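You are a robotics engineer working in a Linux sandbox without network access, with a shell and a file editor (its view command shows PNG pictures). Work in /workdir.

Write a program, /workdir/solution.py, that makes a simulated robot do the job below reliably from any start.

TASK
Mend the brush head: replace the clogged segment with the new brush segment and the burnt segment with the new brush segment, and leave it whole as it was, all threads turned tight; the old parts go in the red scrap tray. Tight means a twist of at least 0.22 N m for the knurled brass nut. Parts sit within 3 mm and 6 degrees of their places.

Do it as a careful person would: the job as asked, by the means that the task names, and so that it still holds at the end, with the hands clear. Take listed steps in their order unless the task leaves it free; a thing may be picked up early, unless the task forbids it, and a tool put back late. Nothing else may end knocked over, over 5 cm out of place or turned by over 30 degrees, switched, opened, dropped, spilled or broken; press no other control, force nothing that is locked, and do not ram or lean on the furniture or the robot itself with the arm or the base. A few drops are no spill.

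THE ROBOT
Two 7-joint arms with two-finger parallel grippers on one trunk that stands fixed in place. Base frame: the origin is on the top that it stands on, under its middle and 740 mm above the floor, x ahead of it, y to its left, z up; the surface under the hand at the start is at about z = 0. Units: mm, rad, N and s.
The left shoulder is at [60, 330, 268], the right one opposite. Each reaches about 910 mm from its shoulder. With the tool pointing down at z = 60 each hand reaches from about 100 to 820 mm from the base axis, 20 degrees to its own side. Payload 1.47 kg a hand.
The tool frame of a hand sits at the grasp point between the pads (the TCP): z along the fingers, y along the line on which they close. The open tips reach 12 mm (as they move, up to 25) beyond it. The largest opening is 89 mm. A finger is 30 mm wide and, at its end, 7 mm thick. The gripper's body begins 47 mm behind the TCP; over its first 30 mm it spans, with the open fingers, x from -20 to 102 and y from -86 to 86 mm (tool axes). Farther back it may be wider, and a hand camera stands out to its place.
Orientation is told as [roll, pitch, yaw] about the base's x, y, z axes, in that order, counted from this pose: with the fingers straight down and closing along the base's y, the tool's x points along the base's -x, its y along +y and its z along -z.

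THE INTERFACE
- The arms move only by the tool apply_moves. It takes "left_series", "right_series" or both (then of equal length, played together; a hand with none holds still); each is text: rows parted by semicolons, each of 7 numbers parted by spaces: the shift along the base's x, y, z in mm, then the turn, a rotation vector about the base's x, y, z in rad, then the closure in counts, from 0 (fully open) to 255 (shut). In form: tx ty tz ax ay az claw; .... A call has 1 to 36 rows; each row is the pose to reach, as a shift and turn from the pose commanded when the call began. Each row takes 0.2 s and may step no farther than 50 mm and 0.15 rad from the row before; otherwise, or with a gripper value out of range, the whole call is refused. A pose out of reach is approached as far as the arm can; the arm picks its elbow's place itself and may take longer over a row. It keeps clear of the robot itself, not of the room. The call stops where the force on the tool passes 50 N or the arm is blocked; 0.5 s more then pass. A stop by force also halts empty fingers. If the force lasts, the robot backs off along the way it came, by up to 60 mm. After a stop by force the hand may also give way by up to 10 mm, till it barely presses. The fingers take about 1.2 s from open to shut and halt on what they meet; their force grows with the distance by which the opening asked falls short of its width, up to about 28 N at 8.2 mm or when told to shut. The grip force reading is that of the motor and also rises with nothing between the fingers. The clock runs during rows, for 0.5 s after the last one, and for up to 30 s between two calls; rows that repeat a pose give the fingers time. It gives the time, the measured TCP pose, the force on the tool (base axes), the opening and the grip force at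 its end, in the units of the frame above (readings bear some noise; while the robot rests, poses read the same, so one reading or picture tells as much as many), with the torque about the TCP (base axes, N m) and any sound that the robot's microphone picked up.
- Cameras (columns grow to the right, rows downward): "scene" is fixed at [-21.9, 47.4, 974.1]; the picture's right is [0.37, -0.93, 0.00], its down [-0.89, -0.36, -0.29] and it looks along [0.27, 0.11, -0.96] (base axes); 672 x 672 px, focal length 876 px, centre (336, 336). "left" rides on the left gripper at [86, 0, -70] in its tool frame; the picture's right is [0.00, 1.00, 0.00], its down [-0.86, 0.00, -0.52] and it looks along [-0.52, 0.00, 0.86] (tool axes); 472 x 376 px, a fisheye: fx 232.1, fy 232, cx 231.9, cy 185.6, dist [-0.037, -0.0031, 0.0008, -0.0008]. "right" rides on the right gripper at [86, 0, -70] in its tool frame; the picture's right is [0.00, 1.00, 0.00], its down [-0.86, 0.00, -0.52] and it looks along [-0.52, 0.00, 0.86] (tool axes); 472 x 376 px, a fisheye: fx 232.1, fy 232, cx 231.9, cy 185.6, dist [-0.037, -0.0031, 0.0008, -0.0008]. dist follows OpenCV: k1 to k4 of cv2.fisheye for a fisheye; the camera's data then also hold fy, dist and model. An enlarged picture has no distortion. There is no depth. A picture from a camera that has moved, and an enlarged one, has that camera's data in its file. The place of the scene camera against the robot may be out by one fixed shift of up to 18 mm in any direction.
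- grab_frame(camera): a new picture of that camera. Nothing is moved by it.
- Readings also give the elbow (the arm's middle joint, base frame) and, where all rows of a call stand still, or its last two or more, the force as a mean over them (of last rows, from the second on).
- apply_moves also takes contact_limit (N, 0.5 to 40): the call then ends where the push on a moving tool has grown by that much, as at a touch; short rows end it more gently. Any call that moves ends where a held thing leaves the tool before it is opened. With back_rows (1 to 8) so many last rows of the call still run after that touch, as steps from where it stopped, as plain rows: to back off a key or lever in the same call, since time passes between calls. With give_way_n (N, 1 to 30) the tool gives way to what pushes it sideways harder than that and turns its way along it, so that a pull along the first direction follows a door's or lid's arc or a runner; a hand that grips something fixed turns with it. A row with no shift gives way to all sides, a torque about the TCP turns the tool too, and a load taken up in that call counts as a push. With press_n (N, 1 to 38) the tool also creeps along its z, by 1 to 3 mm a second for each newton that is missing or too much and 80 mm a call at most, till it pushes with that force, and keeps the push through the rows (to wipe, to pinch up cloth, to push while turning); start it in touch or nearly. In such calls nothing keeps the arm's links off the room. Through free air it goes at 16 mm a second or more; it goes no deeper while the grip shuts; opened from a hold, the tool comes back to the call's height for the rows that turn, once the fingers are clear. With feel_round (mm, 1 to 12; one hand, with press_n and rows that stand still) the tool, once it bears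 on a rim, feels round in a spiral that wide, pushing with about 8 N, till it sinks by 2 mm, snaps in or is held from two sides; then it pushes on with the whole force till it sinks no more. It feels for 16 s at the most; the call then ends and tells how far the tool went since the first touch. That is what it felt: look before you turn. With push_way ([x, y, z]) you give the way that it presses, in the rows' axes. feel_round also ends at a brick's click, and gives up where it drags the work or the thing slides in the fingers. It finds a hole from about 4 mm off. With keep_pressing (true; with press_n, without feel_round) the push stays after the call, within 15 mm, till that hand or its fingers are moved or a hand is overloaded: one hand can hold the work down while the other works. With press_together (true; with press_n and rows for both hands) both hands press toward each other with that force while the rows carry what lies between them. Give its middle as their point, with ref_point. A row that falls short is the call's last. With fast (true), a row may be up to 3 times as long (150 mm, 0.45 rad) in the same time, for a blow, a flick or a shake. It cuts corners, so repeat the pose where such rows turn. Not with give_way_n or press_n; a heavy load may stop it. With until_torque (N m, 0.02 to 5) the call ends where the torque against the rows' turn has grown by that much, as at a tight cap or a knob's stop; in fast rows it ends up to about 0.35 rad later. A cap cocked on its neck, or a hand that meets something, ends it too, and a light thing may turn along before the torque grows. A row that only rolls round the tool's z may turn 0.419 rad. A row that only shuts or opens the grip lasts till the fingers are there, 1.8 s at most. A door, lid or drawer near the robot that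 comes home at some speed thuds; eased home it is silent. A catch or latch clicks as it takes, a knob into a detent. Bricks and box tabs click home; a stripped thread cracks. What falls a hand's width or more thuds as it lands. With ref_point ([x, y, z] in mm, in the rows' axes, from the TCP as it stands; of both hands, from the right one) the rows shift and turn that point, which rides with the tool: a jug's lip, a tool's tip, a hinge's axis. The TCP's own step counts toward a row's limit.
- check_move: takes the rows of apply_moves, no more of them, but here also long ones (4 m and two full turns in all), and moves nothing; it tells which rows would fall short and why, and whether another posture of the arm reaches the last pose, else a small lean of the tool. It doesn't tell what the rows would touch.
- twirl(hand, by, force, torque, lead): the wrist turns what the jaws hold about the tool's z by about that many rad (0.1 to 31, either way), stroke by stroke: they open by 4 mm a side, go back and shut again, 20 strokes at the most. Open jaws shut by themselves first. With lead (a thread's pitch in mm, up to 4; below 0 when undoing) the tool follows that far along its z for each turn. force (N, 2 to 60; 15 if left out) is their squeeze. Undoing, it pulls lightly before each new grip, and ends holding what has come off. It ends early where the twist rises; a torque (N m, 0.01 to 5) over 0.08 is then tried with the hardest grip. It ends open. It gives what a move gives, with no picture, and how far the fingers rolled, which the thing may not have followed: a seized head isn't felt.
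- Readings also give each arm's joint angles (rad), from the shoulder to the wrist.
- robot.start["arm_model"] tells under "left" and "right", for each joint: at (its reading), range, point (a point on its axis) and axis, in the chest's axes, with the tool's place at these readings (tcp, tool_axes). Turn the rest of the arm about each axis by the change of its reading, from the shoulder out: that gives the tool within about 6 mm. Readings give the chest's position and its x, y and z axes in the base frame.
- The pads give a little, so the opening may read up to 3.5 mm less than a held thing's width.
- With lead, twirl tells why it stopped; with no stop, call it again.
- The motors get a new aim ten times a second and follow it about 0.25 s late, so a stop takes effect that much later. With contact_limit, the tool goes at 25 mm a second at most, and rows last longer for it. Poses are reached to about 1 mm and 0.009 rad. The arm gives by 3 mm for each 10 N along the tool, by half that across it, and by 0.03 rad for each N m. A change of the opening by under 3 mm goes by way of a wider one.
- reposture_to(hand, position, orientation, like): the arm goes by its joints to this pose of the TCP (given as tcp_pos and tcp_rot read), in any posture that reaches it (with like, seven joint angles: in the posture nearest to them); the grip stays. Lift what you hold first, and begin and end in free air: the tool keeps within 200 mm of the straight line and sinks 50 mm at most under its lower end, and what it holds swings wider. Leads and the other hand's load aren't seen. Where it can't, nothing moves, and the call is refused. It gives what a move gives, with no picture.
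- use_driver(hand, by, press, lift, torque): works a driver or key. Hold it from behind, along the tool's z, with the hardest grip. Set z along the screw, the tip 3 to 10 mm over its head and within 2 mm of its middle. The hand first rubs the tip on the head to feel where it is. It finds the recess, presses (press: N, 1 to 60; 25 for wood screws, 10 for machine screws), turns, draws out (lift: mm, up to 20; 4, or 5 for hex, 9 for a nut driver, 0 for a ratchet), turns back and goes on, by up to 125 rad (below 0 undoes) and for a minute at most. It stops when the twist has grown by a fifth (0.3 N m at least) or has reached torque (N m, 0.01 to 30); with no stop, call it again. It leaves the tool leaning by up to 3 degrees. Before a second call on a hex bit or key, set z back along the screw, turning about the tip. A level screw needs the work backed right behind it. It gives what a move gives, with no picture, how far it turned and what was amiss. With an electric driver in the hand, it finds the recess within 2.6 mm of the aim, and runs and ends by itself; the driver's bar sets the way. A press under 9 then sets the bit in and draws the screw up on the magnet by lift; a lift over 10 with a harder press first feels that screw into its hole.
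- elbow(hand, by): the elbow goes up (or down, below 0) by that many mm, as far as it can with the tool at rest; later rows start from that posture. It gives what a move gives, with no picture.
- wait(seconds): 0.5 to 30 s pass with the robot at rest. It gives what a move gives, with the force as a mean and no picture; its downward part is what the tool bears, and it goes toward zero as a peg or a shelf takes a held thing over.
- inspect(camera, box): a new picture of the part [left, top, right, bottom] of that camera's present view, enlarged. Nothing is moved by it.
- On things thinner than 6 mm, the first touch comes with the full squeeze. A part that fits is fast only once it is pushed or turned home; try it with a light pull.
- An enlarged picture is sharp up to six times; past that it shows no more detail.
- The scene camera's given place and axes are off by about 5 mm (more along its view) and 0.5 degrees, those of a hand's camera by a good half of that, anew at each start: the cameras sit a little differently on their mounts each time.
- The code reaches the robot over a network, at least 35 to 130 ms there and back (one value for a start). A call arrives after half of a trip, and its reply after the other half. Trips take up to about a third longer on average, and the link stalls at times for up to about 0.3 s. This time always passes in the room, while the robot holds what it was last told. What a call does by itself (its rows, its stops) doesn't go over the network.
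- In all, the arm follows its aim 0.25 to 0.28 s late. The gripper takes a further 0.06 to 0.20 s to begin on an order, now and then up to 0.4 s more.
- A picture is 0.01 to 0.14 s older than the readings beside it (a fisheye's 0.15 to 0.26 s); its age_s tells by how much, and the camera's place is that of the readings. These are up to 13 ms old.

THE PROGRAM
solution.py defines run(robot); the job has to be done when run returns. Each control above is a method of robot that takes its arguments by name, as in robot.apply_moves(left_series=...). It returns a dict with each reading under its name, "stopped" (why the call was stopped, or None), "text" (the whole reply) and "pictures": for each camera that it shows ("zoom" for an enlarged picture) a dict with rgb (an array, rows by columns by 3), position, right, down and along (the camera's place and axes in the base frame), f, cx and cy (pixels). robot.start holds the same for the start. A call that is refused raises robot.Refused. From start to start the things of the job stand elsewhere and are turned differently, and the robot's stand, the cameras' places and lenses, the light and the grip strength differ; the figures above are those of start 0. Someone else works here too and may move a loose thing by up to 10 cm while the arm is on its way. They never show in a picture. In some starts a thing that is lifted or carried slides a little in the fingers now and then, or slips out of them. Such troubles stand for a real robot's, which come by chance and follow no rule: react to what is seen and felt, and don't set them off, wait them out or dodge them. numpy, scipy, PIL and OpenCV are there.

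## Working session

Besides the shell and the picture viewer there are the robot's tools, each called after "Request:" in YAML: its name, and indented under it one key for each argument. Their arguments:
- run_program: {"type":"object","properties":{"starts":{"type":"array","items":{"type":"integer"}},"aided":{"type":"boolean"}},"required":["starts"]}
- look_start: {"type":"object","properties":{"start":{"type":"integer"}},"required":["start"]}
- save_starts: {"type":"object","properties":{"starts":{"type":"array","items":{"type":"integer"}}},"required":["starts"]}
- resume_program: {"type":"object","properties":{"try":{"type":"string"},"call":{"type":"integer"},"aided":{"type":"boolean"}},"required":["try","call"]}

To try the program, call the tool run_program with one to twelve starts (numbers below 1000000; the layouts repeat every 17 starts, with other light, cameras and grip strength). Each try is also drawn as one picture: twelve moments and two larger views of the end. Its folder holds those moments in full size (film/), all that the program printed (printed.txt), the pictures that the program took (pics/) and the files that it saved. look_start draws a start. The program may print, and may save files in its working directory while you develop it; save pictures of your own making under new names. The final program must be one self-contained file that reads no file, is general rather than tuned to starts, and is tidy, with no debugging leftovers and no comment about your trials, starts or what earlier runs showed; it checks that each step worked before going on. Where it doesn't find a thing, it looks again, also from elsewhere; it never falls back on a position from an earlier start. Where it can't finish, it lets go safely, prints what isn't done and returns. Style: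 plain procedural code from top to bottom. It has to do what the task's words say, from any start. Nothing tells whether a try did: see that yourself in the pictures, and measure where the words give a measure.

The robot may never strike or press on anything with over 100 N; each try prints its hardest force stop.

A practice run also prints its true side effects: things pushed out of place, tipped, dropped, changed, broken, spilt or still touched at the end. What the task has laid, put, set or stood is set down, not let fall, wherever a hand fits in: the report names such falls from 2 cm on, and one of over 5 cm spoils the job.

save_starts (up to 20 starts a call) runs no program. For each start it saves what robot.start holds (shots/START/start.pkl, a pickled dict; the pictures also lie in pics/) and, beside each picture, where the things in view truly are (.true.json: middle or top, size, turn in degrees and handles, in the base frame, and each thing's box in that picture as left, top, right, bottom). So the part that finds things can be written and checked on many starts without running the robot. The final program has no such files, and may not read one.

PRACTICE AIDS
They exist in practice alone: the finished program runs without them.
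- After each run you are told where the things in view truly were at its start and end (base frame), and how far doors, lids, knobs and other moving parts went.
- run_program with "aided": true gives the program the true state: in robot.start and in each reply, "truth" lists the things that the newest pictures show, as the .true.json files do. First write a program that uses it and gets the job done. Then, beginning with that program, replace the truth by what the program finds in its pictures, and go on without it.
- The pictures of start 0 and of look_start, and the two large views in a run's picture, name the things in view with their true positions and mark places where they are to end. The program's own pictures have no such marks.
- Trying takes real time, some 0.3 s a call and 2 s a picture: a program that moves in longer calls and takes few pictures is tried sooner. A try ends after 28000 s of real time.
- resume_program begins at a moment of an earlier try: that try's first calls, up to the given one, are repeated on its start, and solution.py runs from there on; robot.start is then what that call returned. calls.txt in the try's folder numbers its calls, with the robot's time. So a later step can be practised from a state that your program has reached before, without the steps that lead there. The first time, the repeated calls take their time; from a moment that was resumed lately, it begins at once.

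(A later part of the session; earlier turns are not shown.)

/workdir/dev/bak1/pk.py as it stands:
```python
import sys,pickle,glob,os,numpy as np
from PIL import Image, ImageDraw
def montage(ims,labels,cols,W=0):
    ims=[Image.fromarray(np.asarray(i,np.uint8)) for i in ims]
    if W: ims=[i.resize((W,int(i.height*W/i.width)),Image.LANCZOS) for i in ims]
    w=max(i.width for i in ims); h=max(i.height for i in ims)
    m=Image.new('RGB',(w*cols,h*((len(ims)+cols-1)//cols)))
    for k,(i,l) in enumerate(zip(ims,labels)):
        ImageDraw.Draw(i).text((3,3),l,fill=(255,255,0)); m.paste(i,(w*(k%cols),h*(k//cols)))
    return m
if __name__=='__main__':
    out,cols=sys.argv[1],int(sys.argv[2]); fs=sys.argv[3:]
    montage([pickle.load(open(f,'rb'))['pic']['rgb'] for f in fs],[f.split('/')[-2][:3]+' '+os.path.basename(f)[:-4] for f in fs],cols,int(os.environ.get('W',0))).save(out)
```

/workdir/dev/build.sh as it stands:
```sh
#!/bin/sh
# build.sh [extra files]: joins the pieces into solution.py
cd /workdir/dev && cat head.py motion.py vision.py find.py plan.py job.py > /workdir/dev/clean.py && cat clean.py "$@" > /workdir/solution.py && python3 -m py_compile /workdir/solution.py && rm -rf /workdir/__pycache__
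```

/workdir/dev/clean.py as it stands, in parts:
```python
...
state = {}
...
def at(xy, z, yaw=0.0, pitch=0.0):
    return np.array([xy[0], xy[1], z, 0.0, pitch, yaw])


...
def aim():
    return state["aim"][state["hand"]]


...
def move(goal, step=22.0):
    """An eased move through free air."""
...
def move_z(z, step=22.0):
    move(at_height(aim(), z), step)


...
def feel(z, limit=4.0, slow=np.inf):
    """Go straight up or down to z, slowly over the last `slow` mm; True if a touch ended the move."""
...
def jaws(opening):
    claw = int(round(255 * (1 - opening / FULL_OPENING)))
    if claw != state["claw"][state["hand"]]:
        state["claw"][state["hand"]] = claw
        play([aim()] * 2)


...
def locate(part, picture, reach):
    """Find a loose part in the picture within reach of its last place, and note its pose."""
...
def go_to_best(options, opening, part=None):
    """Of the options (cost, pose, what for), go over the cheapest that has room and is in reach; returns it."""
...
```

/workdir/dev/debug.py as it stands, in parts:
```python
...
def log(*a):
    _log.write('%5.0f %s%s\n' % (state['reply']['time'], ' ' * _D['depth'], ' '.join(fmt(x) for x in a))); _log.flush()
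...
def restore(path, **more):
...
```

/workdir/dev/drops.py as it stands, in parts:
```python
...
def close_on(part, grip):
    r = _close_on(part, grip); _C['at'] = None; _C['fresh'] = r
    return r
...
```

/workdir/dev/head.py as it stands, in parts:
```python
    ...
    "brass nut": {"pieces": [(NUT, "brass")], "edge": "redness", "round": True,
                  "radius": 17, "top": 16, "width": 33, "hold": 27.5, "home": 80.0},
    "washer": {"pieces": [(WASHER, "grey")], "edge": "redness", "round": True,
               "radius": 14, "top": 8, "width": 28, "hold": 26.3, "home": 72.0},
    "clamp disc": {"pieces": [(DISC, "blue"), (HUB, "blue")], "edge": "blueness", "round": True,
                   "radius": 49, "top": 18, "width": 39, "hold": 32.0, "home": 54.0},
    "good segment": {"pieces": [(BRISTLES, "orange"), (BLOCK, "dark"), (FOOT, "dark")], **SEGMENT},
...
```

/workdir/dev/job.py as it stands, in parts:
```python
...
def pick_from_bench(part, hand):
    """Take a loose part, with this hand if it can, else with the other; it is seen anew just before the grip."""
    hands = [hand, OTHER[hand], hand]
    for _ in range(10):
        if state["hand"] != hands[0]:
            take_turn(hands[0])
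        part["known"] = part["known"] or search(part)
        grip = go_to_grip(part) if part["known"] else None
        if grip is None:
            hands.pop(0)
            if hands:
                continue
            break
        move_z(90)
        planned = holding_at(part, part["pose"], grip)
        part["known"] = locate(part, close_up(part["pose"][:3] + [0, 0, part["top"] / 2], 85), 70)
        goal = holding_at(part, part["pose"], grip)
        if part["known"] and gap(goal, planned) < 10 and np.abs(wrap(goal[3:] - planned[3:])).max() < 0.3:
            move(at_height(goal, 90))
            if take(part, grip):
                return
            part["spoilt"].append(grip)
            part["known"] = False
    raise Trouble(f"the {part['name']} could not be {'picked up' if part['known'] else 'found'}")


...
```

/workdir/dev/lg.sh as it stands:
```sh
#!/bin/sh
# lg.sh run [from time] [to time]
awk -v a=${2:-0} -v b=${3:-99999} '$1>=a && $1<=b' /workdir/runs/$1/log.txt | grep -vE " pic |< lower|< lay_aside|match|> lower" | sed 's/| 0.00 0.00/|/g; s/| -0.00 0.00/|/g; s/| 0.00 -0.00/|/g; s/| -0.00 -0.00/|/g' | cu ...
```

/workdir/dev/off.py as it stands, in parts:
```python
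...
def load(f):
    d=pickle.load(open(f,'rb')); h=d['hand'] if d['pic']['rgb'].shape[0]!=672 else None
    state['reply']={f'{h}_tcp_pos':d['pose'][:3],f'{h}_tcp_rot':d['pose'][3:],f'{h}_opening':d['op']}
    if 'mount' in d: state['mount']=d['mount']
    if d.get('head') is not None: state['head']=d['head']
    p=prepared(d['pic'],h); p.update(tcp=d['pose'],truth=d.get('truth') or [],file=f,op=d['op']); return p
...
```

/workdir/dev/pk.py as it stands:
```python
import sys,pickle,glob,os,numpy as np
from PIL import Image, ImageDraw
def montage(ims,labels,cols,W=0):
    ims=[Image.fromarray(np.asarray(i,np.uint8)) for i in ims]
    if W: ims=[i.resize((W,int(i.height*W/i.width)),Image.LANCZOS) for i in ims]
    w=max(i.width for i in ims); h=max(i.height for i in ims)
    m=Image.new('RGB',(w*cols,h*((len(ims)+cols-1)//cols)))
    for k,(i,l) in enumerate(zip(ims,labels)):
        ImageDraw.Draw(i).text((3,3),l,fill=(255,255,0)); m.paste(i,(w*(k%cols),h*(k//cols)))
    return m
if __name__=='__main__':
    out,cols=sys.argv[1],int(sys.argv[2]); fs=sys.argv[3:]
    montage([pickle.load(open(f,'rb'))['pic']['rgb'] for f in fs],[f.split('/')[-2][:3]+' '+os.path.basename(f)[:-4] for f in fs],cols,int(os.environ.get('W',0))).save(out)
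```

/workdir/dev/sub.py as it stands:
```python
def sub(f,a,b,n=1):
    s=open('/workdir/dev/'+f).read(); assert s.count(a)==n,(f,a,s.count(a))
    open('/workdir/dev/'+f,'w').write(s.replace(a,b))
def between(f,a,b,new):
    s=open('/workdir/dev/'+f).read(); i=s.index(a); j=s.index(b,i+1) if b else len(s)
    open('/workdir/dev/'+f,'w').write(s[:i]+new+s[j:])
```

Request:
run_program:
  starts: [51,54,55,57,58,59,60,63,65,66,25,47]
  aided: true

```text
start 51: the program ran to its end; ended at 772 s after 429 calls; force stops 0; side effects: none; picture: runs/026_start51/film.png
truly, at the start (base frame, mm): brush segment middle [142.0, 244.0, 26.0], turned -51.0 degrees; brush segment middle [317.0, 220.0, 72.0], turned -30.0 degrees; brush segment middle [317.0, 280.0, 72.0], turned 30.0 degrees; brush segment middle [265.0, 310.0, 72.0], turned 90.0 degrees; brush segment middle [300.0, 116.0, 26.0], turned 34.0 degrees; brush segment middle [213.0, 220.0, 72.0], turned -150.0 degrees; clamp disc middle [265.0, 250.0, 63.0], turned -90.0 degrees; knurled brass nut middle [265.0, 250.0, 88.0], turned -90.0 degrees; clogged segment middle [265.0, 190.0, 72.0], turned -90.0 degrees; burnt segment middle [213.0, 280.0, 72.0], turned 150.0 degrees; red scrap tray top [283.0, 413.0, 4.0], turned -107.0 degrees; scrap tray middle [283.0, 413.0, 18.0], turned -107.0 degrees; leaflet middle [498.0, 189.0, 133.0], turned -89.0 degrees
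truly, at the end (base frame, mm): brush segment middle [213.0, 280.0, 72.0], turned 150.0 degrees; brush segment middle [317.0, 220.0, 72.0], turned -30.0 degrees; brush segment middle [317.0, 280.0, 72.0], turned 30.0 degrees; brush segment middle [265.0, 310.0, 72.0], turned 90.0 degrees; brush segment middle [265.0, 190.0, 72.0], turned -90.0 degrees; brush segment middle [213.0, 220.0, 72.0], turned -150.0 degrees; clamp disc middle [176.0, 136.0, 10.0], turned -64.0 degrees; steel washer middle [137.0, 58.0, 4.0], turned 67.0 degrees; knurled brass nut middle [207.0, 87.0, 8.0], turned 41.0 degrees; clogged segment middle [342.0, 52.0, 26.0], turned -150.0 degrees; burnt segment middle [291.0, 102.0, 26.0], turned 151.0 degrees; red scrap tray top [283.0, 413.0, 4.0], turned -107.0 degrees; leaflet middle [498.0, 189.0, 133.0], turned -89.0 degrees; scrap tray middle [283.0, 413.0, 18.0], turned -107.0 degrees
Looking again, as the washer slipped out of the fingers.
Looking again, as the clamp disc slipped out of the fingers.
Stopped: the clamp disc could not be found. Not done: put disc, washer and nut back and turn the nut tight; put the old segments in the scrap tray.
sim time 772

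start 54: the program ran to its end; ended at 781 s after 434 calls; force stops 0; side effects: none; picture: runs/026_start54/film.png
truly, at the start (base frame, mm): brush segment middle [199.0, 99.0, 26.0], turned 158.0 degrees; brush segment middle [317.0, 220.0, 72.0], turned -30.0 degrees; brush segment middle [317.0, 280.0, 72.0], turned 30.0 degrees; brush segment middle [265.0, 310.0, 72.0], turned 90.0 degrees; brush segment middle [325.0, 101.0, 26.0], turned 48.0 degrees; brush segment middle [213.0, 220.0, 72.0], turned -150.0 degrees; clamp disc middle [265.0, 250.0, 63.0], turned -90.0 degrees; steel washer middle [265.0, 250.0, 76.0], turned -90.0 degrees; knurled brass nut middle [265.0, 250.0, 88.0], turned -90.0 degrees; clogged segment middle [265.0, 190.0, 72.0], turned -90.0 degrees; burnt segment middle [213.0, 280.0, 72.0], turned 150.0 degrees; red scrap tray top [299.0, 402.0, 4.0], turned 161.0 degrees; leaflet middle [514.0, 250.0, 133.0], turned -90.0 degrees; scrap tray middle [299.0, 402.0, 18.0], turned 161.0 degrees; thread paste tin middle [535.0, -220.0, 35.0], turned -95.0 degrees; dust mask box middle [535.0, 730.0, 35.0], turned -84.0 degrees
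truly, at the end (base frame, mm): brush segment middle [213.0, 280.0, 72.0], turned 151.0 degrees; brush segment middle [317.0, 220.0, 72.0], turned -29.0 degrees; brush segment middle [317.0, 280.0, 72.0], turned 30.0 degrees; brush segment middle [265.0, 310.0, 72.0], turned 91.0 degrees; brush segment middle [265.0, 190.0, 72.0], turned -89.0 degrees; brush segment middle [214.0, 220.0, 72.0], turned -150.0 degrees; clamp disc middle [265.0, 250.0, 63.0], turned -70.0 degrees; steel washer middle [265.0, 249.0, 76.0], turned -173.0 degrees; knurled brass nut middle [265.0, 250.0, 88.0], turned 105.0 degrees; clogged segment middle [260.0, 410.0, 30.0], turned -21.0 degrees; burnt segment middle [338.0, 389.0, 30.0], turned 159.0 degrees; red scrap tray top [299.0, 402.0, 4.0], turned 161.0 degrees; scrap tray middle [299.0, 402.0, 18.0], turned 161.0 degrees; leaflet middle [514.0, 250.0, 133.0], turned -90.0 degrees
Looking again, as the washer slipped out of the fingers.
The nut is tight, with a twist of 0.31 N m.
sim time 781

start 55: the program ran to its end; ended at 640 s after 326 calls; force stops 0; side effects: none; picture: runs/026_start55/film.png
truly, at the start (base frame, mm): brush segment middle [269.0, 170.0, 26.0], turned -28.0 degrees; brush segment middle [415.0, 38.0, 72.0], turned -75.0 degrees; brush segment middle [457.0, 80.0, 72.0], turned -15.0 degrees; brush segment middle [442.0, 138.0, 72.0], turned 45.0 degrees; brush segment middle [289.0, -157.0, 26.0], turned 42.0 degrees; brush segment middle [342.0, 111.0, 72.0], turned 165.0 degrees; clamp disc middle [400.0, 95.0, 63.0], turned -135.0 degrees; knurled brass nut middle [400.0, 95.0, 88.0], turned -135.0 degrees; clogged segment middle [357.0, 53.0, 72.0], turned -135.0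 degrees; burnt segment middle [384.0, 153.0, 72.0], turned 105.0 degrees; red scrap tray top [569.0, 237.0, 4.0], turned -135.0 degrees; leaflet middle [555.0, -61.0, 133.0], turned -131.0 degrees; scrap tray middle [569.0, 237.0, 18.0], turned -135.0 degrees
truly, at the end (base frame, mm): brush segment middle [357.0, 53.0, 72.0], turned -134.0 degrees; brush segment middle [415.0, 38.0, 72.0], turned -74.0 degrees; brush segment middle [457.0, 80.0, 72.0], turned -14.0 degrees; brush segment middle [442.0, 138.0, 72.0], turned 46.0 degrees; brush segment middle [384.0, 153.0, 72.0], turned 106.0 degrees; brush segment middle [342.0, 111.0, 72.0], turned 166.0 degrees; clamp disc middle [399.0, 95.0, 63.0], turned -105.0 degrees; steel washer middle [400.0, 95.0, 76.0], turned -167.0 degrees; knurled brass nut middle [400.0, 95.0, 88.0], turned 56.0 degrees; clogged segment middle [542.0, 209.0, 30.0], turned -135.0 degrees; burnt segment middle [593.0, 259.0, 30.0], turned -135.0 degrees; red scrap tray top [569.0, 237.0, 4.0], turned -135.0 degrees; leaflet middle [555.0, -61.0, 133.0], turned -131.0 degrees; scrap tray middle [569.0, 237.0, 18.0], turned -135.0 degrees
The nut is tight, with a twist of 0.27 N m.
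sim time 640

start 57: the program ran to its end; ended at 637 s after 363 calls; force stops 0; side effects: none; picture: runs/026_start57/film.png
truly, at the start (base frame, mm): brush segment middle [274.0, -38.0, 26.0], turned -159.0 degrees; brush segment middle [380.0, 2.0, 72.0], turned -75.0 degrees; brush segment middle [422.0, 45.0, 72.0], turned -15.0 degrees; brush segment middle [406.0, 103.0, 72.0], turned 45.0 degrees; brush segment middle [216.0, -95.0, 26.0], turned 103.0 degrees; brush segment middle [306.0, 76.0, 72.0], turned 165.0 degrees; clamp disc middle [364.0, 60.0, 63.0], turned -135.0 degrees; steel washer middle [364.0, 60.0, 76.0], turned -135.0 degrees; knurled brass nut middle [364.0, 60.0, 88.0], turned -135.0 degrees; clogged segment middle [322.0, 18.0, 72.0], turned -135.0 degrees; burnt segment middle [349.0, 118.0, 72.0], turned 105.0 degrees; red scrap tray top [534.0, 202.0, 4.0], turned -135.0 degrees; leaflet middle [534.0, -127.0, 133.0], turned -135.0 degrees; scrap tray middle [534.0, 202.0, 18.0], turned -135.0 degrees
truly, at the end (base frame, mm): brush segment middle [322.0, 18.0, 72.0], turned -135.0 degrees; brush segment middle [380.0, 2.0, 72.0], turned -74.0 degrees; brush segment middle [422.0, 45.0, 72.0], turned -14.0 degrees; brush segment middle [406.0, 102.0, 72.0], turned 45.0 degrees; brush segment middle [349.0, 118.0, 72.0], turned 106.0 degrees; brush segment middle [306.0, 75.0, 72.0], turned 166.0 degrees; clamp disc middle [364.0, 60.0, 63.0], turned -142.0 degrees; steel washer middle [364.0, 60.0, 76.0], turned -144.0 degrees; knurled brass nut middle [364.0, 60.0, 88.0], turned 49.0 degrees; clogged segment middle [506.0, 172.0, 30.0], turned -135.0 degrees; burnt segment middle [558.0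, 224.0, 30.0], turned -135.0 degrees; red scrap tray top [534.0, 202.0, 4.0], turned -135.0 degrees; leaflet middle [534.0, -127.0, 133.0], turned -135.0 degrees; scrap tray middle [534.0, 202.0, 18.0], turned -135.0 degrees
The nut is tight, with a twist of 0.29 N m.
sim time 638

start 58: the program ran to its end; ended at 652 s after 363 calls; force stops 0; side effects: none; picture: runs/026_start58/film.png
truly, at the start (base frame, mm): brush segment middle [495.0, 65.0, 26.0], turned -17.0 degrees; brush segment middle [380.0, 2.0, 72.0], turned -75.0 degrees; brush segment middle [422.0, 45.0, 72.0], turned -15.0 degrees; brush segment middle [406.0, 103.0, 72.0], turned 45.0 degrees; brush segment middle [215.0, -56.0, 26.0], turned -109.0 degrees; brush segment middle [306.0, 76.0, 72.0], turned 165.0 degrees; clamp disc middle [364.0, 60.0, 63.0], turned -135.0 degrees; steel washer middle [364.0, 60.0, 76.0], turned -135.0 degrees; knurled brass nut middle [364.0, 60.0, 88.0], turned -135.0 degrees; clogged segment middle [322.0, 18.0, 72.0], turned -135.0 degrees; burnt segment middle [349.0, 118.0, 72.0], turned 105.0 degrees; red scrap tray top [534.0, 202.0, 4.0], turned -135.0 degrees; leaflet middle [538.0, -110.0, 133.0], turned -133.0 degrees; scrap tray middle [534.0, 202.0, 18.0], turned -135.0 degrees
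truly, at the end (base frame, mm): brush segment middle [348.0, 118.0, 72.0], turned 105.0 degrees; brush segment middle [380.0, 2.0, 72.0], turned -74.0 degrees; brush segment middle [422.0, 45.0, 72.0], turned -14.0 degrees; brush segment middle [406.0, 102.0, 72.0], turned 46.0 degrees; brush segment middle [322.0, 18.0, 72.0], turned -134.0 degrees; brush segment middle [306.0, 75.0, 72.0], turned 166.0 degrees; clamp disc middle [364.0, 60.0, 63.0], turned -139.0 degrees; steel washer middle [364.0, 60.0, 76.0], turned -143.0 degrees; knurled brass nut middle [364.0, 60.0, 88.0], turned 46.0 degrees; clogged segment middle [505.0, 174.0, 30.0], turned -135.0 degrees; burnt segment middle [559.0, 226.0, 30.0], turned -135.0 degrees; red scrap tray top [534.0, 202.0, 4.0], turned -135.0 degrees; leaflet middle [538.0, -110.0, 133.0], turned -133.0 degrees; scrap tray middle [534.0, 202.0, 18.0], turned -135.0 degrees
The nut is tight, with a twist of 0.31 N m.
sim time 652

start 59: the program ran to its end; ended at 642 s after 352 calls; force stops 0; side effects: none; picture: runs/026_start59/film.png
truly, at the start (base frame, mm): brush segment middle [175.0, 109.0, 26.0], turned 39.0 degrees; brush segment middle [309.0, -68.0, 72.0], turned -75.0 degrees; brush segment middle [351.0, -26.0, 72.0], turned -15.0 degrees; brush segment middle [336.0, 32.0, 72.0], turned 45.0 degrees; brush segment middle [164.0, -59.0, 26.0], turned -85.0 degrees; brush segment middle [236.0, 5.0, 72.0], turned 165.0 degrees; clamp disc middle [293.0, -11.0, 63.0], turned -135.0 degrees; steel washer middle [293.0, -11.0, 76.0], turned -135.0 degrees; knurled brass nut middle [293.0, -11.0, 88.0], turned -135.0 degrees; clogged segment middle [251.0, -53.0, 72.0], turned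 -135.0 degrees; burnt segment middle [278.0, 47.0, 72.0], turned 105.0 degrees; red scrap tray top [463.0, 131.0, 4.0], turned -135.0 degrees; leaflet middle [492.0, -158.0, 133.0], turned -132.0 degrees; scrap tray middle [463.0, 131.0, 18.0], turned -135.0 degrees
truly, at the end (base frame, mm): brush segment middle [278.0, 47.0, 72.0], turned 106.0 degrees; brush segment middle [309.0, -68.0, 72.0], turned -74.0 degrees; brush segment middle [351.0, -26.0, 72.0], turned -14.0 degrees; brush segment middle [336.0, 32.0, 72.0], turned 46.0 degrees; brush segment middle [251.0, -53.0, 72.0], turned -134.0 degrees; brush segment middle [236.0, 5.0, 72.0], turned 166.0 degrees; clamp disc middle [294.0, -11.0, 63.0], turned -125.0 degrees; steel washer middle [294.0, -10.0, 76.0], turned -125.0 degrees; knurled brass nut middle [293.0, -11.0, 88.0], turned -8.0 degrees; clogged segment middle [435.0, 102.0, 30.0], turned -135.0 degrees; burnt segment middle [487.0, 154.0, 30.0], turned -135.0 degrees; red scrap tray top [463.0, 131.0, 4.0], turned -135.0 degrees; leaflet middle [492.0, -158.0, 133.0], turned -132.0 degrees; scrap tray middle [463.0, 131.0, 18.0], turned -135.0 degrees
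The nut is tight, with a twist of 0.39 N m.
sim time 642

start 60: the program ran to its end; ended at 654 s after 354 calls; force stops 0; side effects: none; picture: runs/026_start60/film.png
truly, at the start (base frame, mm): brush segment middle [229.0, -219.0, 26.0], turned -105.0 degrees; brush segment middle [422.0, -115.0, 72.0], turned 15.0 degrees; brush segment middle [380.0, -73.0, 72.0], turned 75.0 degrees; brush segment middle [322.0, -88.0, 72.0], turned 135.0 degrees; brush segment middle [375.0, -262.0, 26.0], turned 168.0 degrees; brush segment middle [349.0, -189.0, 72.0], turned -105.0 degrees; clamp disc middle [364.0, -131.0, 63.0], turned -45.0 degrees; steel washer middle [364.0, -131.0, 76.0], turned -45.0 degrees; knurled brass nut middle [364.0, -131.0, 88.0], turned -45.0 degrees; clogged segment middle [407.0, -173.0, 72.0], turned -45.0 degrees; burnt segment middle [306.0, -146.0, 72.0], turned -165.0 degrees; red scrap tray top [223.0, 39.0, 4.0], turned -45.0 degrees; leaflet middle [558.0, 2.0, 133.0], turned -51.0 degrees; scrap tray middle [223.0, 39.0, 18.0], turned -45.0 degrees
truly, at the end (base frame, mm): brush segment middle [306.0, -146.0, 72.0], turned -164.0 degrees; brush segment middle [422.0, -115.0, 72.0], turned 16.0 degrees; brush segment middle [379.0, -73.0, 72.0], turned 75.0 degrees; brush segment middle [322.0, -89.0, 72.0], turned 136.0 degrees; brush segment middle [406.0, -173.0, 72.0], turned -44.0 degrees; brush segment middle [349.0, -188.0, 72.0], turned -105.0 degrees; clamp disc middle [365.0, -130.0, 63.0], turned -67.0 degrees; steel washer middle [364.0, -131.0, 76.0], turned -37.0 degrees; knurled brass nut middle [364.0, -131.0, 88.0], turned 122.0 degrees; clogged segment middle [251.0,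 11.0, 30.0], turned -45.0 degrees; burnt segment middle [198.0, 63.0, 30.0], turned -45.0 degrees; red scrap tray top [223.0, 39.0, 4.0], turned -45.0 degrees; leaflet middle [558.0, 2.0, 133.0], turned -51.0 degrees; scrap tray middle [223.0, 39.0, 18.0], turned -45.0 degrees
The nut is tight, with a twist of 0.26 N m.
sim time 654

start 63: the program ran to its end; ended at 670 s after 353 calls; force stops 0; side effects: none; picture: runs/026_start63/film.png
truly, at the start (base frame, mm): brush segment middle [223.0, -116.0, 26.0], turned 132.0 degrees; brush segment middle [422.0, -115.0, 72.0], turned 15.0 degrees; brush segment middle [380.0, -73.0, 72.0], turned 75.0 degrees; brush segment middle [322.0, -88.0, 72.0], turned 135.0 degrees; brush segment middle [422.0, -275.0, 26.0], turned -179.0 degrees; brush segment middle [349.0, -189.0, 72.0], turned -105.0 degrees; clamp disc middle [364.0, -131.0, 63.0], turned -45.0 degrees; steel washer middle [364.0, -131.0, 76.0], turned -45.0 degrees; knurled brass nut middle [364.0, -131.0, 88.0], turned -45.0 degrees; clogged segment middle [407.0, -173.0, 72.0], turned -45.0 degrees; burnt segment middle [306.0, -146.0, 72.0], turned -165.0 degrees; red scrap tray top [223.0, 39.0, 4.0], turned -45.0 degrees; leaflet middle [576.0, -12.0, 133.0], turned -44.0 degrees; scrap tray middle [223.0, 39.0, 18.0], turned -45.0 degrees
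truly, at the end (base frame, mm): brush segment middle [307.0, -146.0, 72.0], turned -164.0 degrees; brush segment middle [422.0, -115.0, 72.0], turned 15.0 degrees; brush segment middle [380.0, -73.0, 72.0], turned 76.0 degrees; brush segment middle [322.0, -89.0, 72.0], turned 136.0 degrees; brush segment middle [407.0, -173.0, 72.0], turned -44.0 degrees; brush segment middle [349.0, -188.0, 72.0], turned -104.0 degrees; clamp disc middle [364.0, -130.0, 63.0], turned -37.0 degrees; steel washer middle [364.0, -131.0, 76.0], turned -29.0 degrees; knurled brass nut middle [364.0, -131.0, 88.0], turned 34.0 degrees; clogged segment middle [197.0, 63.0, 30.0], turned -45.0 degrees; burnt segment middle [246.0, 15.0, 30.0], turned -45.0 degrees; red scrap tray top [223.0, 39.0, 4.0], turned -45.0 degrees; leaflet middle [576.0, -12.0, 133.0], turned -44.0 degrees; scrap tray middle [223.0, 39.0, 18.0], turned -45.0 degrees
The nut is tight, with a twist of 0.30 N m.
sim time 670

start 65: the program ran to its end; ended at 805 s after 432 calls; force stops 0; side effects: none; picture: runs/026_start65/film.png
truly, at the start (base frame, mm): brush segment middle [263.0, 123.0, 26.0], turned 25.0 degrees; brush segment middle [317.0, 220.0, 72.0], turned -30.0 degrees; brush segment middle [317.0, 280.0, 72.0], turned 30.0 degrees; brush segment middle [265.0, 310.0, 72.0], turned 90.0 degrees; brush segment middle [337.0, 80.0, 26.0], turned 170.0 degrees; brush segment middle [213.0, 220.0, 72.0], turned -150.0 degrees; clamp disc middle [265.0, 250.0, 63.0], turned -90.0 degrees; steel washer middle [265.0, 250.0, 76.0], turned -90.0 degrees; knurled brass nut middle [265.0, 250.0, 88.0], turned -90.0 degrees; clogged segment middle [265.0, 190.0, 72.0],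 turned -90.0 degrees; burnt segment middle [213.0, 280.0, 72.0], turned 150.0 degrees; red scrap tray top [285.0, 470.0, 4.0], turned -90.0 degrees; leaflet middle [497.0, 245.0, 133.0], turned -89.0 degrees; scrap tray middle [285.0, 470.0, 18.0], turned -90.0 degrees; thread paste tin middle [535.0, -220.0, 35.0], turned -95.0 degrees; dust mask box middle [535.0, 730.0, 35.0], turned -84.0 degrees
truly, at the end (base frame, mm): brush segment middle [265.0, 190.0, 72.0], turned -89.0 degrees; brush segment middle [317.0, 220.0, 72.0], turned -29.0 degrees; brush segment middle [317.0, 280.0, 72.0], turned 31.0 degrees; brush segment middle [265.0, 310.0, 72.0], turned 90.0 degrees; brush segment middle [213.0, 280.0, 72.0], turned 151.0 degrees; brush segment middle [213.0, 220.0, 72.0], turned -149.0 degrees; clamp disc middle [265.0, 250.0, 63.0], turned -75.0 degrees; steel washer middle [265.0, 249.0, 76.0], turned -64.0 degrees; knurled brass nut middle [265.0, 250.0, 88.0], turned 122.0 degrees; clogged segment middle [285.0, 511.0, 30.0], turned -90.0 degrees; burnt segment middle [286.0, 435.0, 30.0], turned -90.0 degrees; red scrap tray top [285.0, 470.0, 4.0], turned -90.0 degrees; scrap tray middle [285.0, 470.0, 18.0], turned -90.0 degrees; leaflet middle [497.0, 245.0, 133.0], turned -89.0 degrees
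Looking again, as the washer slipped out of the fingers.
The nut is tight, with a twist of 0.41 N m.
sim time 805

start 66: the program ran to its end; ended at 773 s after 407 calls; force stops 0; side effects: none; picture: runs/026_start66/film.png
truly, at the start (base frame, mm): brush segment middle [122.0, 199.0, 26.0], turned 98.0 degrees; brush segment middle [317.0, 220.0, 72.0], turned -30.0 degrees; brush segment middle [317.0, 280.0, 72.0], turned 30.0 degrees; brush segment middle [265.0, 310.0, 72.0], turned 90.0 degrees; brush segment middle [155.0, 120.0, 26.0], turned 171.0 degrees; brush segment middle [213.0, 220.0, 72.0], turned -150.0 degrees; clamp disc middle [265.0, 250.0, 63.0], turned -90.0 degrees; steel washer middle [265.0, 250.0, 76.0], turned -90.0 degrees; knurled brass nut middle [265.0, 250.0, 88.0], turned -90.0 degrees; clogged segment middle [265.0, 190.0, 72.0], turned -90.0 degrees; burnt segment middle [213.0, 280.0, 72.0], turned 150.0 degrees; red scrap tray top [285.0, 470.0, 4.0], turned -90.0 degrees; leaflet middle [510.0, 299.0, 133.0], turned -92.0 degrees; scrap tray middle [285.0, 470.0, 18.0], turned -90.0 degrees; dust mask box middle [535.0, 730.0, 35.0], turned -84.0 degrees; thread paste tin middle [535.0, -220.0, 35.0], turned -95.0 degrees
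truly, at the end (base frame, mm): brush segment middle [213.0, 280.0, 72.0], turned 151.0 degrees; brush segment middle [317.0, 220.0, 72.0], turned -30.0 degrees; brush segment middle [317.0, 280.0, 72.0], turned 31.0 degrees; brush segment middle [265.0, 310.0, 72.0], turned 91.0 degrees; brush segment middle [265.0, 190.0, 72.0], turned -89.0 degrees; brush segment middle [213.0, 220.0, 72.0], turned -149.0 degrees; clamp disc middle [265.0, 250.0, 63.0], turned -103.0 degrees; steel washer middle [265.0, 249.0, 76.0], turned 167.0 degrees; knurled brass nut middle [265.0, 250.0, 88.0], turned 165.0 degrees; clogged segment middle [287.0, 508.0, 30.0], turned -90.0 degrees; burnt segment middle [287.0, 434.0, 30.0], turned -90.0 degrees; red scrap tray top [285.0, 470.0, 4.0], turned -90.0 degrees; scrap tray middle [285.0, 470.0, 18.0], turned -90.0 degrees; leaflet middle [510.0, 299.0, 133.0], turned -92.0 degrees
The nut is tight, with a twist of 0.33 N m.
sim time 773

start 25: the program ran to its end; ended at 652 s after 362 calls; force stops 0; side effects: none; picture: runs/026_start25/film.png
truly, at the start (base frame, mm): brush segment middle [175.0, 109.0, 26.0], turned 39.0 degrees; brush segment middle [309.0, -68.0, 72.0], turned -75.0 degrees; brush segment middle [351.0, -26.0, 72.0], turned -15.0 degrees; brush segment middle [336.0, 32.0, 72.0], turned 45.0 degrees; brush segment middle [164.0, -59.0, 26.0], turned -85.0 degrees; brush segment middle [236.0, 5.0, 72.0], turned 165.0 degrees; clamp disc middle [293.0, -11.0, 63.0], turned -135.0 degrees; steel washer middle [293.0, -11.0, 76.0], turned -135.0 degrees; knurled brass nut middle [293.0, -11.0, 88.0], turned -135.0 degrees; clogged segment middle [251.0, -53.0, 72.0], turned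 -135.0 degrees; burnt segment middle [278.0, 47.0, 72.0], turned 105.0 degrees; red scrap tray top [463.0, 131.0, 4.0], turned -135.0 degrees; leaflet middle [492.0, -158.0, 133.0], turned -132.0 degrees; scrap tray middle [463.0, 131.0, 18.0], turned -135.0 degrees
truly, at the end (base frame, mm): brush segment middle [278.0, 47.0, 72.0], turned 106.0 degrees; brush segment middle [309.0, -68.0, 72.0], turned -75.0 degrees; brush segment middle [351.0, -26.0, 72.0], turned -15.0 degrees; brush segment middle [336.0, 32.0, 72.0], turned 46.0 degrees; brush segment middle [251.0, -53.0, 72.0], turned -134.0 degrees; brush segment middle [236.0, 5.0, 72.0], turned 166.0 degrees; clamp disc middle [293.0, -11.0, 63.0], turned -127.0 degrees; steel washer middle [293.0, -11.0, 76.0], turned -134.0 degrees; knurled brass nut middle [293.0, -11.0, 88.0], turned 28.0 degrees; clogged segment middle [434.0, 103.0, 30.0], turned -135.0 degrees; burnt segment middle [486.0, 153.0, 30.0], turned -135.0 degrees; red scrap tray top [463.0, 131.0, 4.0], turned -135.0 degrees; leaflet middle [492.0, -158.0, 133.0], turned -132.0 degrees; scrap tray middle [463.0, 131.0, 18.0], turned -135.0 degrees
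The nut is tight, with a twist of 0.39 N m.
sim time 652

start 47: the program ran to its end; ended at 644 s after 358 calls; force stops 0; side effects: none; picture: runs/026_start47/film.png
truly, at the start (base frame, mm): brush segment middle [303.0, 198.0, 26.0], turned -162.0 degrees; brush segment middle [415.0, 38.0, 72.0], turned -75.0 degrees; brush segment middle [457.0, 80.0, 72.0], turned -15.0 degrees; brush segment middle [442.0, 138.0, 72.0], turned 45.0 degrees; brush segment middle [283.0, -59.0, 26.0], turned 70.0 degrees; brush segment middle [342.0, 111.0, 72.0], turned 165.0 degrees; clamp disc middle [400.0, 95.0, 63.0], turned -135.0 degrees; knurled brass nut middle [400.0, 95.0, 88.0], turned -135.0 degrees; clogged segment middle [357.0, 53.0, 72.0], turned -135.0 degrees; burnt segment middle [384.0, 153.0, 72.0], turned 105.0 degrees; red scrap tray top [504.0, 213.0, 4.0], turned 150.0 degrees; leaflet middle [575.0, -80.0, 133.0], turned -135.0 degrees; scrap tray middle [504.0, 213.0, 18.0], turned 150.0 degrees
truly, at the end (base frame, mm): brush segment middle [384.0, 153.0, 72.0], turned 106.0 degrees; brush segment middle [415.0, 38.0, 72.0], turned -74.0 degrees; brush segment middle [457.0, 80.0, 72.0], turned -15.0 degrees; brush segment middle [442.0, 138.0, 72.0], turned 46.0 degrees; brush segment middle [357.0, 53.0, 72.0], turned -134.0 degrees; brush segment middle [342.0, 111.0, 72.0], turned 165.0 degrees; clamp disc middle [400.0, 96.0, 63.0], turned -135.0 degrees; steel washer middle [400.0, 95.0, 76.0], turned -143.0 degrees; knurled brass nut middle [400.0, 95.0, 88.0], turned -179.0 degrees; clogged segment middle [537.0, 194.0, 30.0], turned 150.0 degrees; burnt segment middle [473.0, 230.0, 30.0], turned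 150.0 degrees; red scrap tray top [504.0, 213.0, 4.0], turned 150.0 degrees; leaflet middle [575.0, -80.0, 133.0], turned -135.0 degrees; scrap tray middle [504.0, 213.0, 18.0], turned 150.0 degrees
The nut is tight, with a twist of 0.29 N m.
sim time 644
```

```bash
cd /workdir; W=170 dev/lg.sh 026_start51 | grep -vE "turn_nut|close_on brass nut True" | awk '$1>480' | tail -48; for s in 51 54 65; do grep -B3 -A6 "washer slipped" runs/026_start$s/log.txt | grep -E "close_on|REPLY|find_on|go_to_best Dro|feel Drop" | cut -c1-170; done; grep "match" runs/026_start51/log.txt | tail -8
```

```text
  673  feel 32.50 5.00 8 -> True z 42.00 F [-1.2, -0.7, 1.1] op 52.00
  673  > search clamp disc
  679   go_to_best 24 -> [178.0 137.1 170.0 | 0.52] wrist 2.3 span 482
  679   fit_edges blueness [179.7 136.2 0.0 | 0.00] -> [177.7 135.7 0.0 | 0.00] agree 0.33 
  679   locate clamp disc True [177.7 135.7 0.0 | 0.00] TRUE-err [0.7, 0.7] z10.0 dyaw 64.0
  679  < search True
  685  go_to_best 12 -> [177.7 135.7 32.0 | -1.05] wrist 0.8 span 480
  688  fit_edges blueness [178.0 130.4 0.0 | 0.00] -> [177.9 132.1 0.0 | 0.00] agree 0.25 
  688  locate clamp disc True [177.9 132.1 0.0 | 0.00] TRUE-err [0.9, -2.9] z10.0 dyaw 64.0
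  693  feel 32.50 5.00 8 -> True z 41.60 F [0.3, 0.5, 0.7] op 51.70
  693  > search clamp disc
  699   go_to_best 24 -> [177.9 132.1 170.0 | -1.05] wrist 0.8 span 477
  699   fit_edges blueness [178.1 130.4 0.0 | 0.00] -> [177.5 133.6 0.0 | 0.00] agree 0.30 
  699   locate clamp disc True [177.5 133.6 0.0 | 0.00] TRUE-err [0.5, -1.4] z10.0 dyaw 64.0
  699  < search True
  702  go_to_best 12 -> [177.5 133.6 32.0 | -0.52] wrist 1.3 span 478
  706  fit_edges blueness [180.6 129.5 0.0 | 0.00] -> [178.8 129.3 0.0 | 0.00] agree 0.20 
  706  locate clamp disc True [178.8 129.3 0.0 | 0.00] TRUE-err [1.8, -5.7] z10.0 dyaw 64.0
  710  feel 32.50 5.00 8 -> True z 41.80 F [-0.7, 0.8, 1.3] op 51.60
  710  > search clamp disc
  716   go_to_best 24 -> [178.8 129.3 170.0 | -0.52] wrist 1.3 span 474
  716   fit_edges blueness [179.6 131.8 0.0 | 0.00] -> [177.2 133.4 0.0 | 0.00] agree 0.29 
  716   locate clamp disc True [177.2 133.4 0.0 | 0.00] TRUE-err [0.2, -1.6] z10.0 dyaw 64.0
  716  < search True
  719  go_to_best 12 -> [177.2 133.4 32.0 | 0.00] wrist 1.8 span 478
  723  fit_edges blueness [183.0 132.4 0.0 | 0.00] -> [183.2 130.2 0.0 | 0.00] agree 0.20 
  723  locate clamp disc True [183.2 130.2 0.0 | 0.00] TRUE-err [6.2, -4.8] z10.0 dyaw 64.0
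  727  feel 32.50 5.00 8 -> True z 42.20 F [1.1, 1.2, 1.5] op 52.30
  727  > search clamp disc
  734   go_to_best 24 -> [183.2 130.2 170.0 | -0.00] wrist 1.8 span 476
  734   fit_edges blueness [179.5 135.0 0.0 | 0.00] -> [177.4 134.8 0.0 | 0.00] agree 0.32 
  734   locate clamp disc True [177.4 134.8 0.0 | 0.00] TRUE-err [1.4, -0.2] z10.0 dyaw 64.0
  734  < search True
  738  go_to_best 12 -> [177.4 134.8 32.0 | 1.05] wrist 2.9 span 479
  742  fit_edges blueness [180.7 139.3 0.0 | 0.00] -> [178.8 137.3 0.0 | 0.00] agree 0.23 
  742  locate clamp disc True [178.8 137.3 0.0 | 0.00] TRUE-err [2.8, 2.3] z10.0 dyaw 64.0
  746  feel 32.50 5.00 8 -> True z 42.20 F [0.3, -0.1, 1.5] op 51.80
  746  > search clamp disc
  754   go_to_best 24 -> [178.8 137.3 170.0 | 6.55] wrist 2.1 span 482
  754   fit_edges blueness [179.9 136.2 0.0 | 0.00] -> [177.3 136.3 0.0 | 0.00] agree 0.34 
  754   locate clamp disc True [177.3 136.3 0.0 | 0.00] TRUE-err [1.3, 0.3] z10.0 dyaw 64.0
  754  < search True
  757  go_to_best 12 -> [177.3 136.3 32.0 | 0.52] wrist 2.3 span 481
  760  fit_edges blueness [180.1 138.0 0.0 | 0.00] -> [178.1 138.4 0.0 | 0.00] agree 0.21 
  760  locate clamp disc True [178.1 138.4 0.0 | 0.00] TRUE-err [2.1, 2.4] z10.0 dyaw 64.0
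  765  feel 32.50 5.00 8 -> True z 42.00 F [0.7, -0.3, 1.7] op 51.50
  765 ! pick_from_bench Trouble the clamp disc could not be found
  765 > stand_back
  165  close_on washer True op 27.90 [265.2 249.7 98.6 | -0.01 0.00 0.00] wrist 1.91
  167  ! go_to_best Dropped the washer slipped out of the fingers
  188  find_on_head washer [268.0, 282.8, 60.9] TRUE-err [0.0, -2.2] z62.0 dyaw -65.0
  475   REPLY apply_moves {} stopped= stopped in row 9 (right hand): the held thing left the tool; the commanded pose is now the measured one | 
  170  close_on washer True op 28.00 [264.8 249.8 98.7 | -0.00 -0.01 -1.57] wrist 0.34
  170  REPLY apply_moves {} stopped= stopped in row 8 (right hand): the held thing left the tool; the commanded pose is now the measured one | 
  173  ! go_to_best Dropped the washer slipped out of the fingers
  198  find_on_head washer [301.6, 251.4, 60.0] TRUE-err [-4.4, 0.4] z62.0 dyaw 83.0
  699   match [178.1, 133.4] -> [178.1 130.4 0.0 | 0.00 0.00 0.00] 0.90
  706  match [178.6, 133.5] -> [180.6 129.5 0.0 | 0.00 0.00 0.00] 0.66
  716   match [177.6, 133.8] -> [179.6 131.8 0.0 | 0.00 0.00 0.00] 0.88
  723  match [179.0, 134.4] -> [183.0 132.4 0.0 | 0.00 0.00 0.00] 0.67
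  734   match [178.5, 135.0] -> [179.5 135.0 0.0 | 0.00 0.00 0.00] 0.85
  742  match [177.7, 137.3] -> [180.7 139.3 0.0 | 0.00 0.00 0.00] 0.74
  754   match [177.9, 136.2] -> [179.9 136.2 0.0 | 0.00 0.00 0.00] 0.89
  760  match [178.1, 137.0] -> [180.1 138.0 0.0 | 0.00 0.00 0.00] 0.72
```

```bash
cd /workdir; W=190 dev/lg.sh 026_start51 440 585 | grep -vE "turn_nut|close_on brass nut True" | head -36; python3 - <<'E'
import pickle,glob
fs=sorted(glob.glob('/workdir/runs/026_start51/s*.pkl'))
print([t for t in pickle.load(open(fs[-1],'rb'))['truth'] if 'disc' in t['name']])
E
W=400 python3 dev/pk.py pics/a.png 3 $(ls runs/026_start51/s*.pkl | tail -3)
```

```text
  443  close_on good segment True op 32.00 [142.4 243.2 60.5 | -0.00 -0.12 2.23] wrist -2.34
  443 > seat_segment good segment
  443  > lay_aside good segment right
  450   go_to_best 96 -> [123.4 -51.1 60.9 | 0.00 -0.12 2.62] wrist -1.9 span 286
  457    feel 35.91 4.00 41 -> True z 60.60 F [0.3, 0.4, 0.4] op 32.00
  461    let_go good segment bench [129.1 -54.4 0.0 | -0.52]
  461 < seat_segment False
  461 > pick_from_bench good segment right
  472  go_to_best 300 -> [129.1 -54.4 47.0 | -0.52] wrist 1.3 span 284
  474  locate good segment True [124.0 -52.4 0.0 | 5.76] TRUE-err [-4.2, 1.6] z26.0 dyaw 0.0
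  478  feel 47.50 5.00 8 -> False z 47.60 F [-0.6, -0.1, -1.1] op 44.80
  480  close_on good segment True op 31.70 [123.7 -52.4 48.1 | -0.53] wrist 1.27
  480 > seat_segment good segment
  497  feel 94.00 3.00 -> True z 100.20 F [-0.1, -0.3, -0.1] op 31.70
  497  fit_edges darkness [214.8 278.6 52.0 | 2.62] -> [212.0 279.0 52.0 | 2.62] agree 0.30 
  508  feel 90.20 8.00 -> True z 100.40 F [-0.5, 0.0, 0.2] op 31.70
  508  REPLY apply_moves {'press_n': 10, 'feel_round': 4} stopped= stopped in row 3 (right hand): it sank and bears again, or is held from two sides; the commanded pose is now the measured o
  514  feel_round [212.3 280.6 95.8 | 2.62]
  515  feel 90.20 8.00 -> False z 94.40 F [-1.1, -2.7, 6.0] op 31.70
  519  let_go good segment head [207.9 282.6 46.0 | 2.62]
  519 < seat_segment True
  519 > check_segments
  527 > pick_from_bench clamp disc right
  531  go_to_best 12 -> [249.1 -22.4 32.0 | -2.09] wrist 0.0 span 361
  535  fit_edges blueness [251.3 -21.6 0.0 | 0.00] -> [250.4 -21.8 0.0 | 0.00] agree 0.46 
  535  locate clamp disc True [250.4 -21.8 0.0 | 0.00] TRUE-err [0.4, 0.2] z9.0 dyaw 120.0
  540  feel 32.50 5.00 8 -> False z 32.30 F [-0.5, -0.6, -0.1] op 52.00
  541  close_on clamp disc True op 40.10 [250.7 -22.0 32.3 | -2.09] wrist 0.03
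  541 > put_on_stud clamp disc
  541  > centre_over_stud clamp disc 54.00 0.00
  544   REPLY apply_moves {} stopped= stopped in row 13 (right hand): the held thing left the tool; the commanded pose is now the measured one | 
  548  ! centre_over_stud Dropped the clamp disc slipped out of the fingers
  548 ! put_on_stud Dropped the clamp disc slipped out of the fingers
  548 > go_after clamp disc
  574  find_on_head clamp disc None ((clamp disc, (176.00, 131.00, 10.00)))
  574 > pick_from_bench clamp disc right
[{'name': 'clamp disc', 'centre': [176.0, 136.0, 10.0], 'size': [97.0, 97.0, 18.0], 'yaw': -64.0, 'tilt': 178, 'foot_top_z': [-1.0, 20.0]}]
```

View /workdir/pics/a.png

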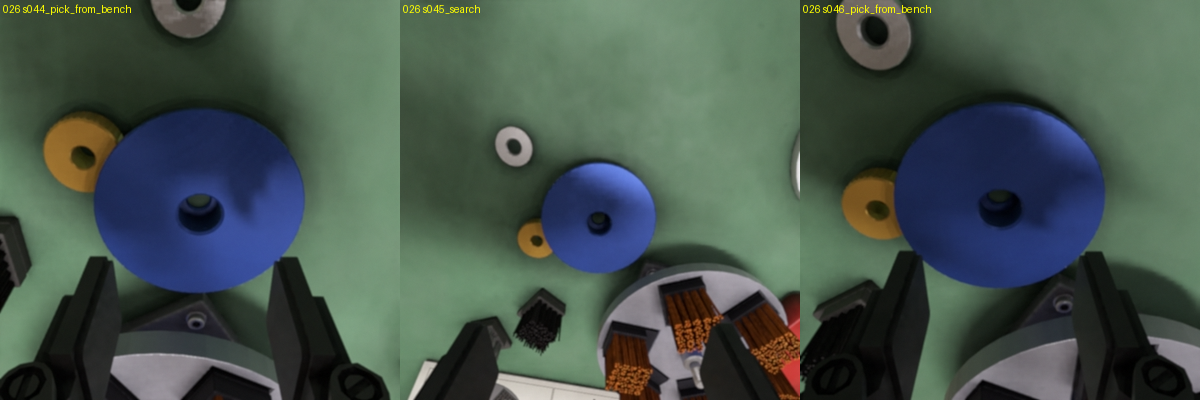

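```bash
cd /workdir; grep -n -A8 "pick_from_bench clamp" runs/026_start55/log.txt | cut -c1-140; t=$(grep "locate clamp" runs/026_start55/log.txt | awk '{print $1}' | tail -1); awk -v t=$t '$2>t-1.5 && $2<t+1' runs/026_start55/calls.txt
```

```text
154:  413 > pick_from_bench clamp disc left
155-  417  go_to_best 12 -> [207.1 71.0 32.0 | 0.00 0.00 2.09] wrist 0.0 span 298
156-  420  pic 18 pick_from_bench
157-  420  match [209.2, 65.9] -> [207.2 68.9 0.0 | 0.00 0.00 0.00] 0.92
158-  420  fit_edges blueness [207.2 68.9 0.0 | 0.00 0.00 0.00] -> [206.9 70.0 0.0 | 0.00 0.00 0.00] agree 0.45 
159-  420  locate clamp disc True [206.9 70.0 0.0 | 0.00 0.00 0.00] TRUE-err [-0.1, -1.0] z9.0 dyaw 135.0
160-  425  feel 32.50 5.00 8 -> False z 32.60 F [0.3, 0.4, 0.6] op 51.60
161-  429  close_on clamp disc True op 38.30 [206.8 70.7 32.2 | -0.00 0.00 2.10] wrist 0.01
162-  429 > put_on_stud clamp disc
200 420.1 s apply_moves
201 420.1 s inspect
```

```bash
cd /workdir; cat > dev/exp3.py <<'E'
def mend(to_do):
    P=restore('026_start55/s018'); d=P['clamp disc']; state['held']=None
    xy=np.array([206.9,70.5]); yaw=aim()[5]
    for op in (52,45):
        jaws(op); move(at(xy,45,yaw)); feel(22,3,30); move_z(45)
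    move_z(90); move(at(xy+[-20,-110],90,yaw))
    for op in (52,39,28):
        jaws(op); move_z(36); feel(15,3,30); move_z(45)
def stand_back(): pass
E
dev/build.sh debug.py exp3.py
```

```text
(no output)
```

Request:
resume_program:
  try: "026_start55"
  call: 201

```text
start 55: the program ran to its end; ended at 457 s after 22 calls; force stops 0; side effects: none; picture: runs/027_start55/film.png
truly, at the start (base frame, mm): brush segment middle [269.0, 170.0, 26.0], turned -28.0 degrees; brush segment middle [415.0, 38.0, 72.0], turned -75.0 degrees; brush segment middle [457.0, 80.0, 72.0], turned -15.0 degrees; brush segment middle [442.0, 138.0, 72.0], turned 45.0 degrees; brush segment middle [289.0, -157.0, 26.0], turned 42.0 degrees; brush segment middle [342.0, 111.0, 72.0], turned 165.0 degrees; clamp disc middle [400.0, 95.0, 63.0], turned -135.0 degrees; knurled brass nut middle [400.0, 95.0, 88.0], turned -135.0 degrees; clogged segment middle [357.0, 53.0, 72.0], turned -135.0 degrees; burnt segment middle [384.0, 153.0, 72.0], turned 105.0 degrees; red scrap tray top [569.0, 237.0, 4.0], turned -135.0 degrees; leaflet middle [555.0, -61.0, 133.0], turned -131.0 degrees; scrap tray middle [569.0, 237.0, 18.0], turned -135.0 degrees
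truly, at the end (base frame, mm): brush segment middle [357.0, 53.0, 72.0], turned -134.0 degrees; brush segment middle [415.0, 38.0, 72.0], turned -75.0 degrees; brush segment middle [457.0, 80.0, 72.0], turned -15.0 degrees; brush segment middle [442.0, 138.0, 72.0], turned 45.0 degrees; brush segment middle [384.0, 154.0, 72.0], turned 105.0 degrees; brush segment middle [342.0, 111.0, 72.0], turned 165.0 degrees; clamp disc middle [207.0, 70.0, 9.0], turned -135.0 degrees; steel washer middle [319.0, -34.0, 4.0], turned 164.0 degrees; knurled brass nut middle [375.0, 246.0, 8.0], turned -20.0 degrees; clogged segment middle [542.0, 209.0, 30.0], turned -135.0 degrees; burnt segment middle [593.0, 259.0, 30.0], turned -135.0 degrees; red scrap tray top [569.0, 237.0, 4.0], turned -135.0 degrees; leaflet middle [555.0, -61.0, 133.0], turned -131.0 degrees; thread paste tin middle [258.0, -428.0, 35.0], turned -140.0 degrees
sim time 457
```

```bash
cd /workdir; cat runs/027*/log.txt
```

```text
  426 feel 22 3 30 -> True z 26.70 F [1.0, -0.7, 0.6] op 51.60
  432 feel 22 3 30 -> True z 27.70 F [0.4, 0.7, 0.9] op 44.70
  443 feel 15 3 30 -> True z 22.70 F [0.0, 0.4, 1.5] op 51.50
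  449 feel 15 3 30 -> True z 24.40 F [-0.8, -0.2, 0.7] op 38.60
  456 feel 15 3 30 -> True z 24.90 F [0.4, -0.4, 0.4] op 27.30
```

```bash
cd /workdir/dev; cat > t.py <<'E'
from sub import *
sub('head.py','"hold": 27.5','"hold": 26.0')
sub('head.py','"hold": 26.3','"hold": 25.9')
sub('head.py','"hold": 32.0','"hold": 29.8')
sub('job.py','''could not be {'picked up' if part['known'] else 'found'}")''','''could not be found and picked up")''')
E
python3 t.py; cd ..; dev/build.sh debug.py drops.py; cat > dev/sum.sh <<'E'
#!/bin/sh
# sum.sh batch: the unusual lines of each run's log
for r in /workdir/runs/$1_start*; do echo "== $(basename $r)"; grep -E "FORCED|^ *[0-9]+ ! |find_on_head|close_on.*False|locate.*False|> pick_astray|feel .* 5.00 8 -> True|feel_round \[|go_to_best.*None|Error|< (seat_segment|put_on_stud|start_nut) False|1.57 0.00.*TRUE|force on the tool passed" $r/log.txt | sed 's/| -\?0.00 -\?0.00/|/g' | cut -c1-${W:-130} | head -${N:-14}; done
E
chmod +x dev/sum.sh
```

```text
(no output)
```

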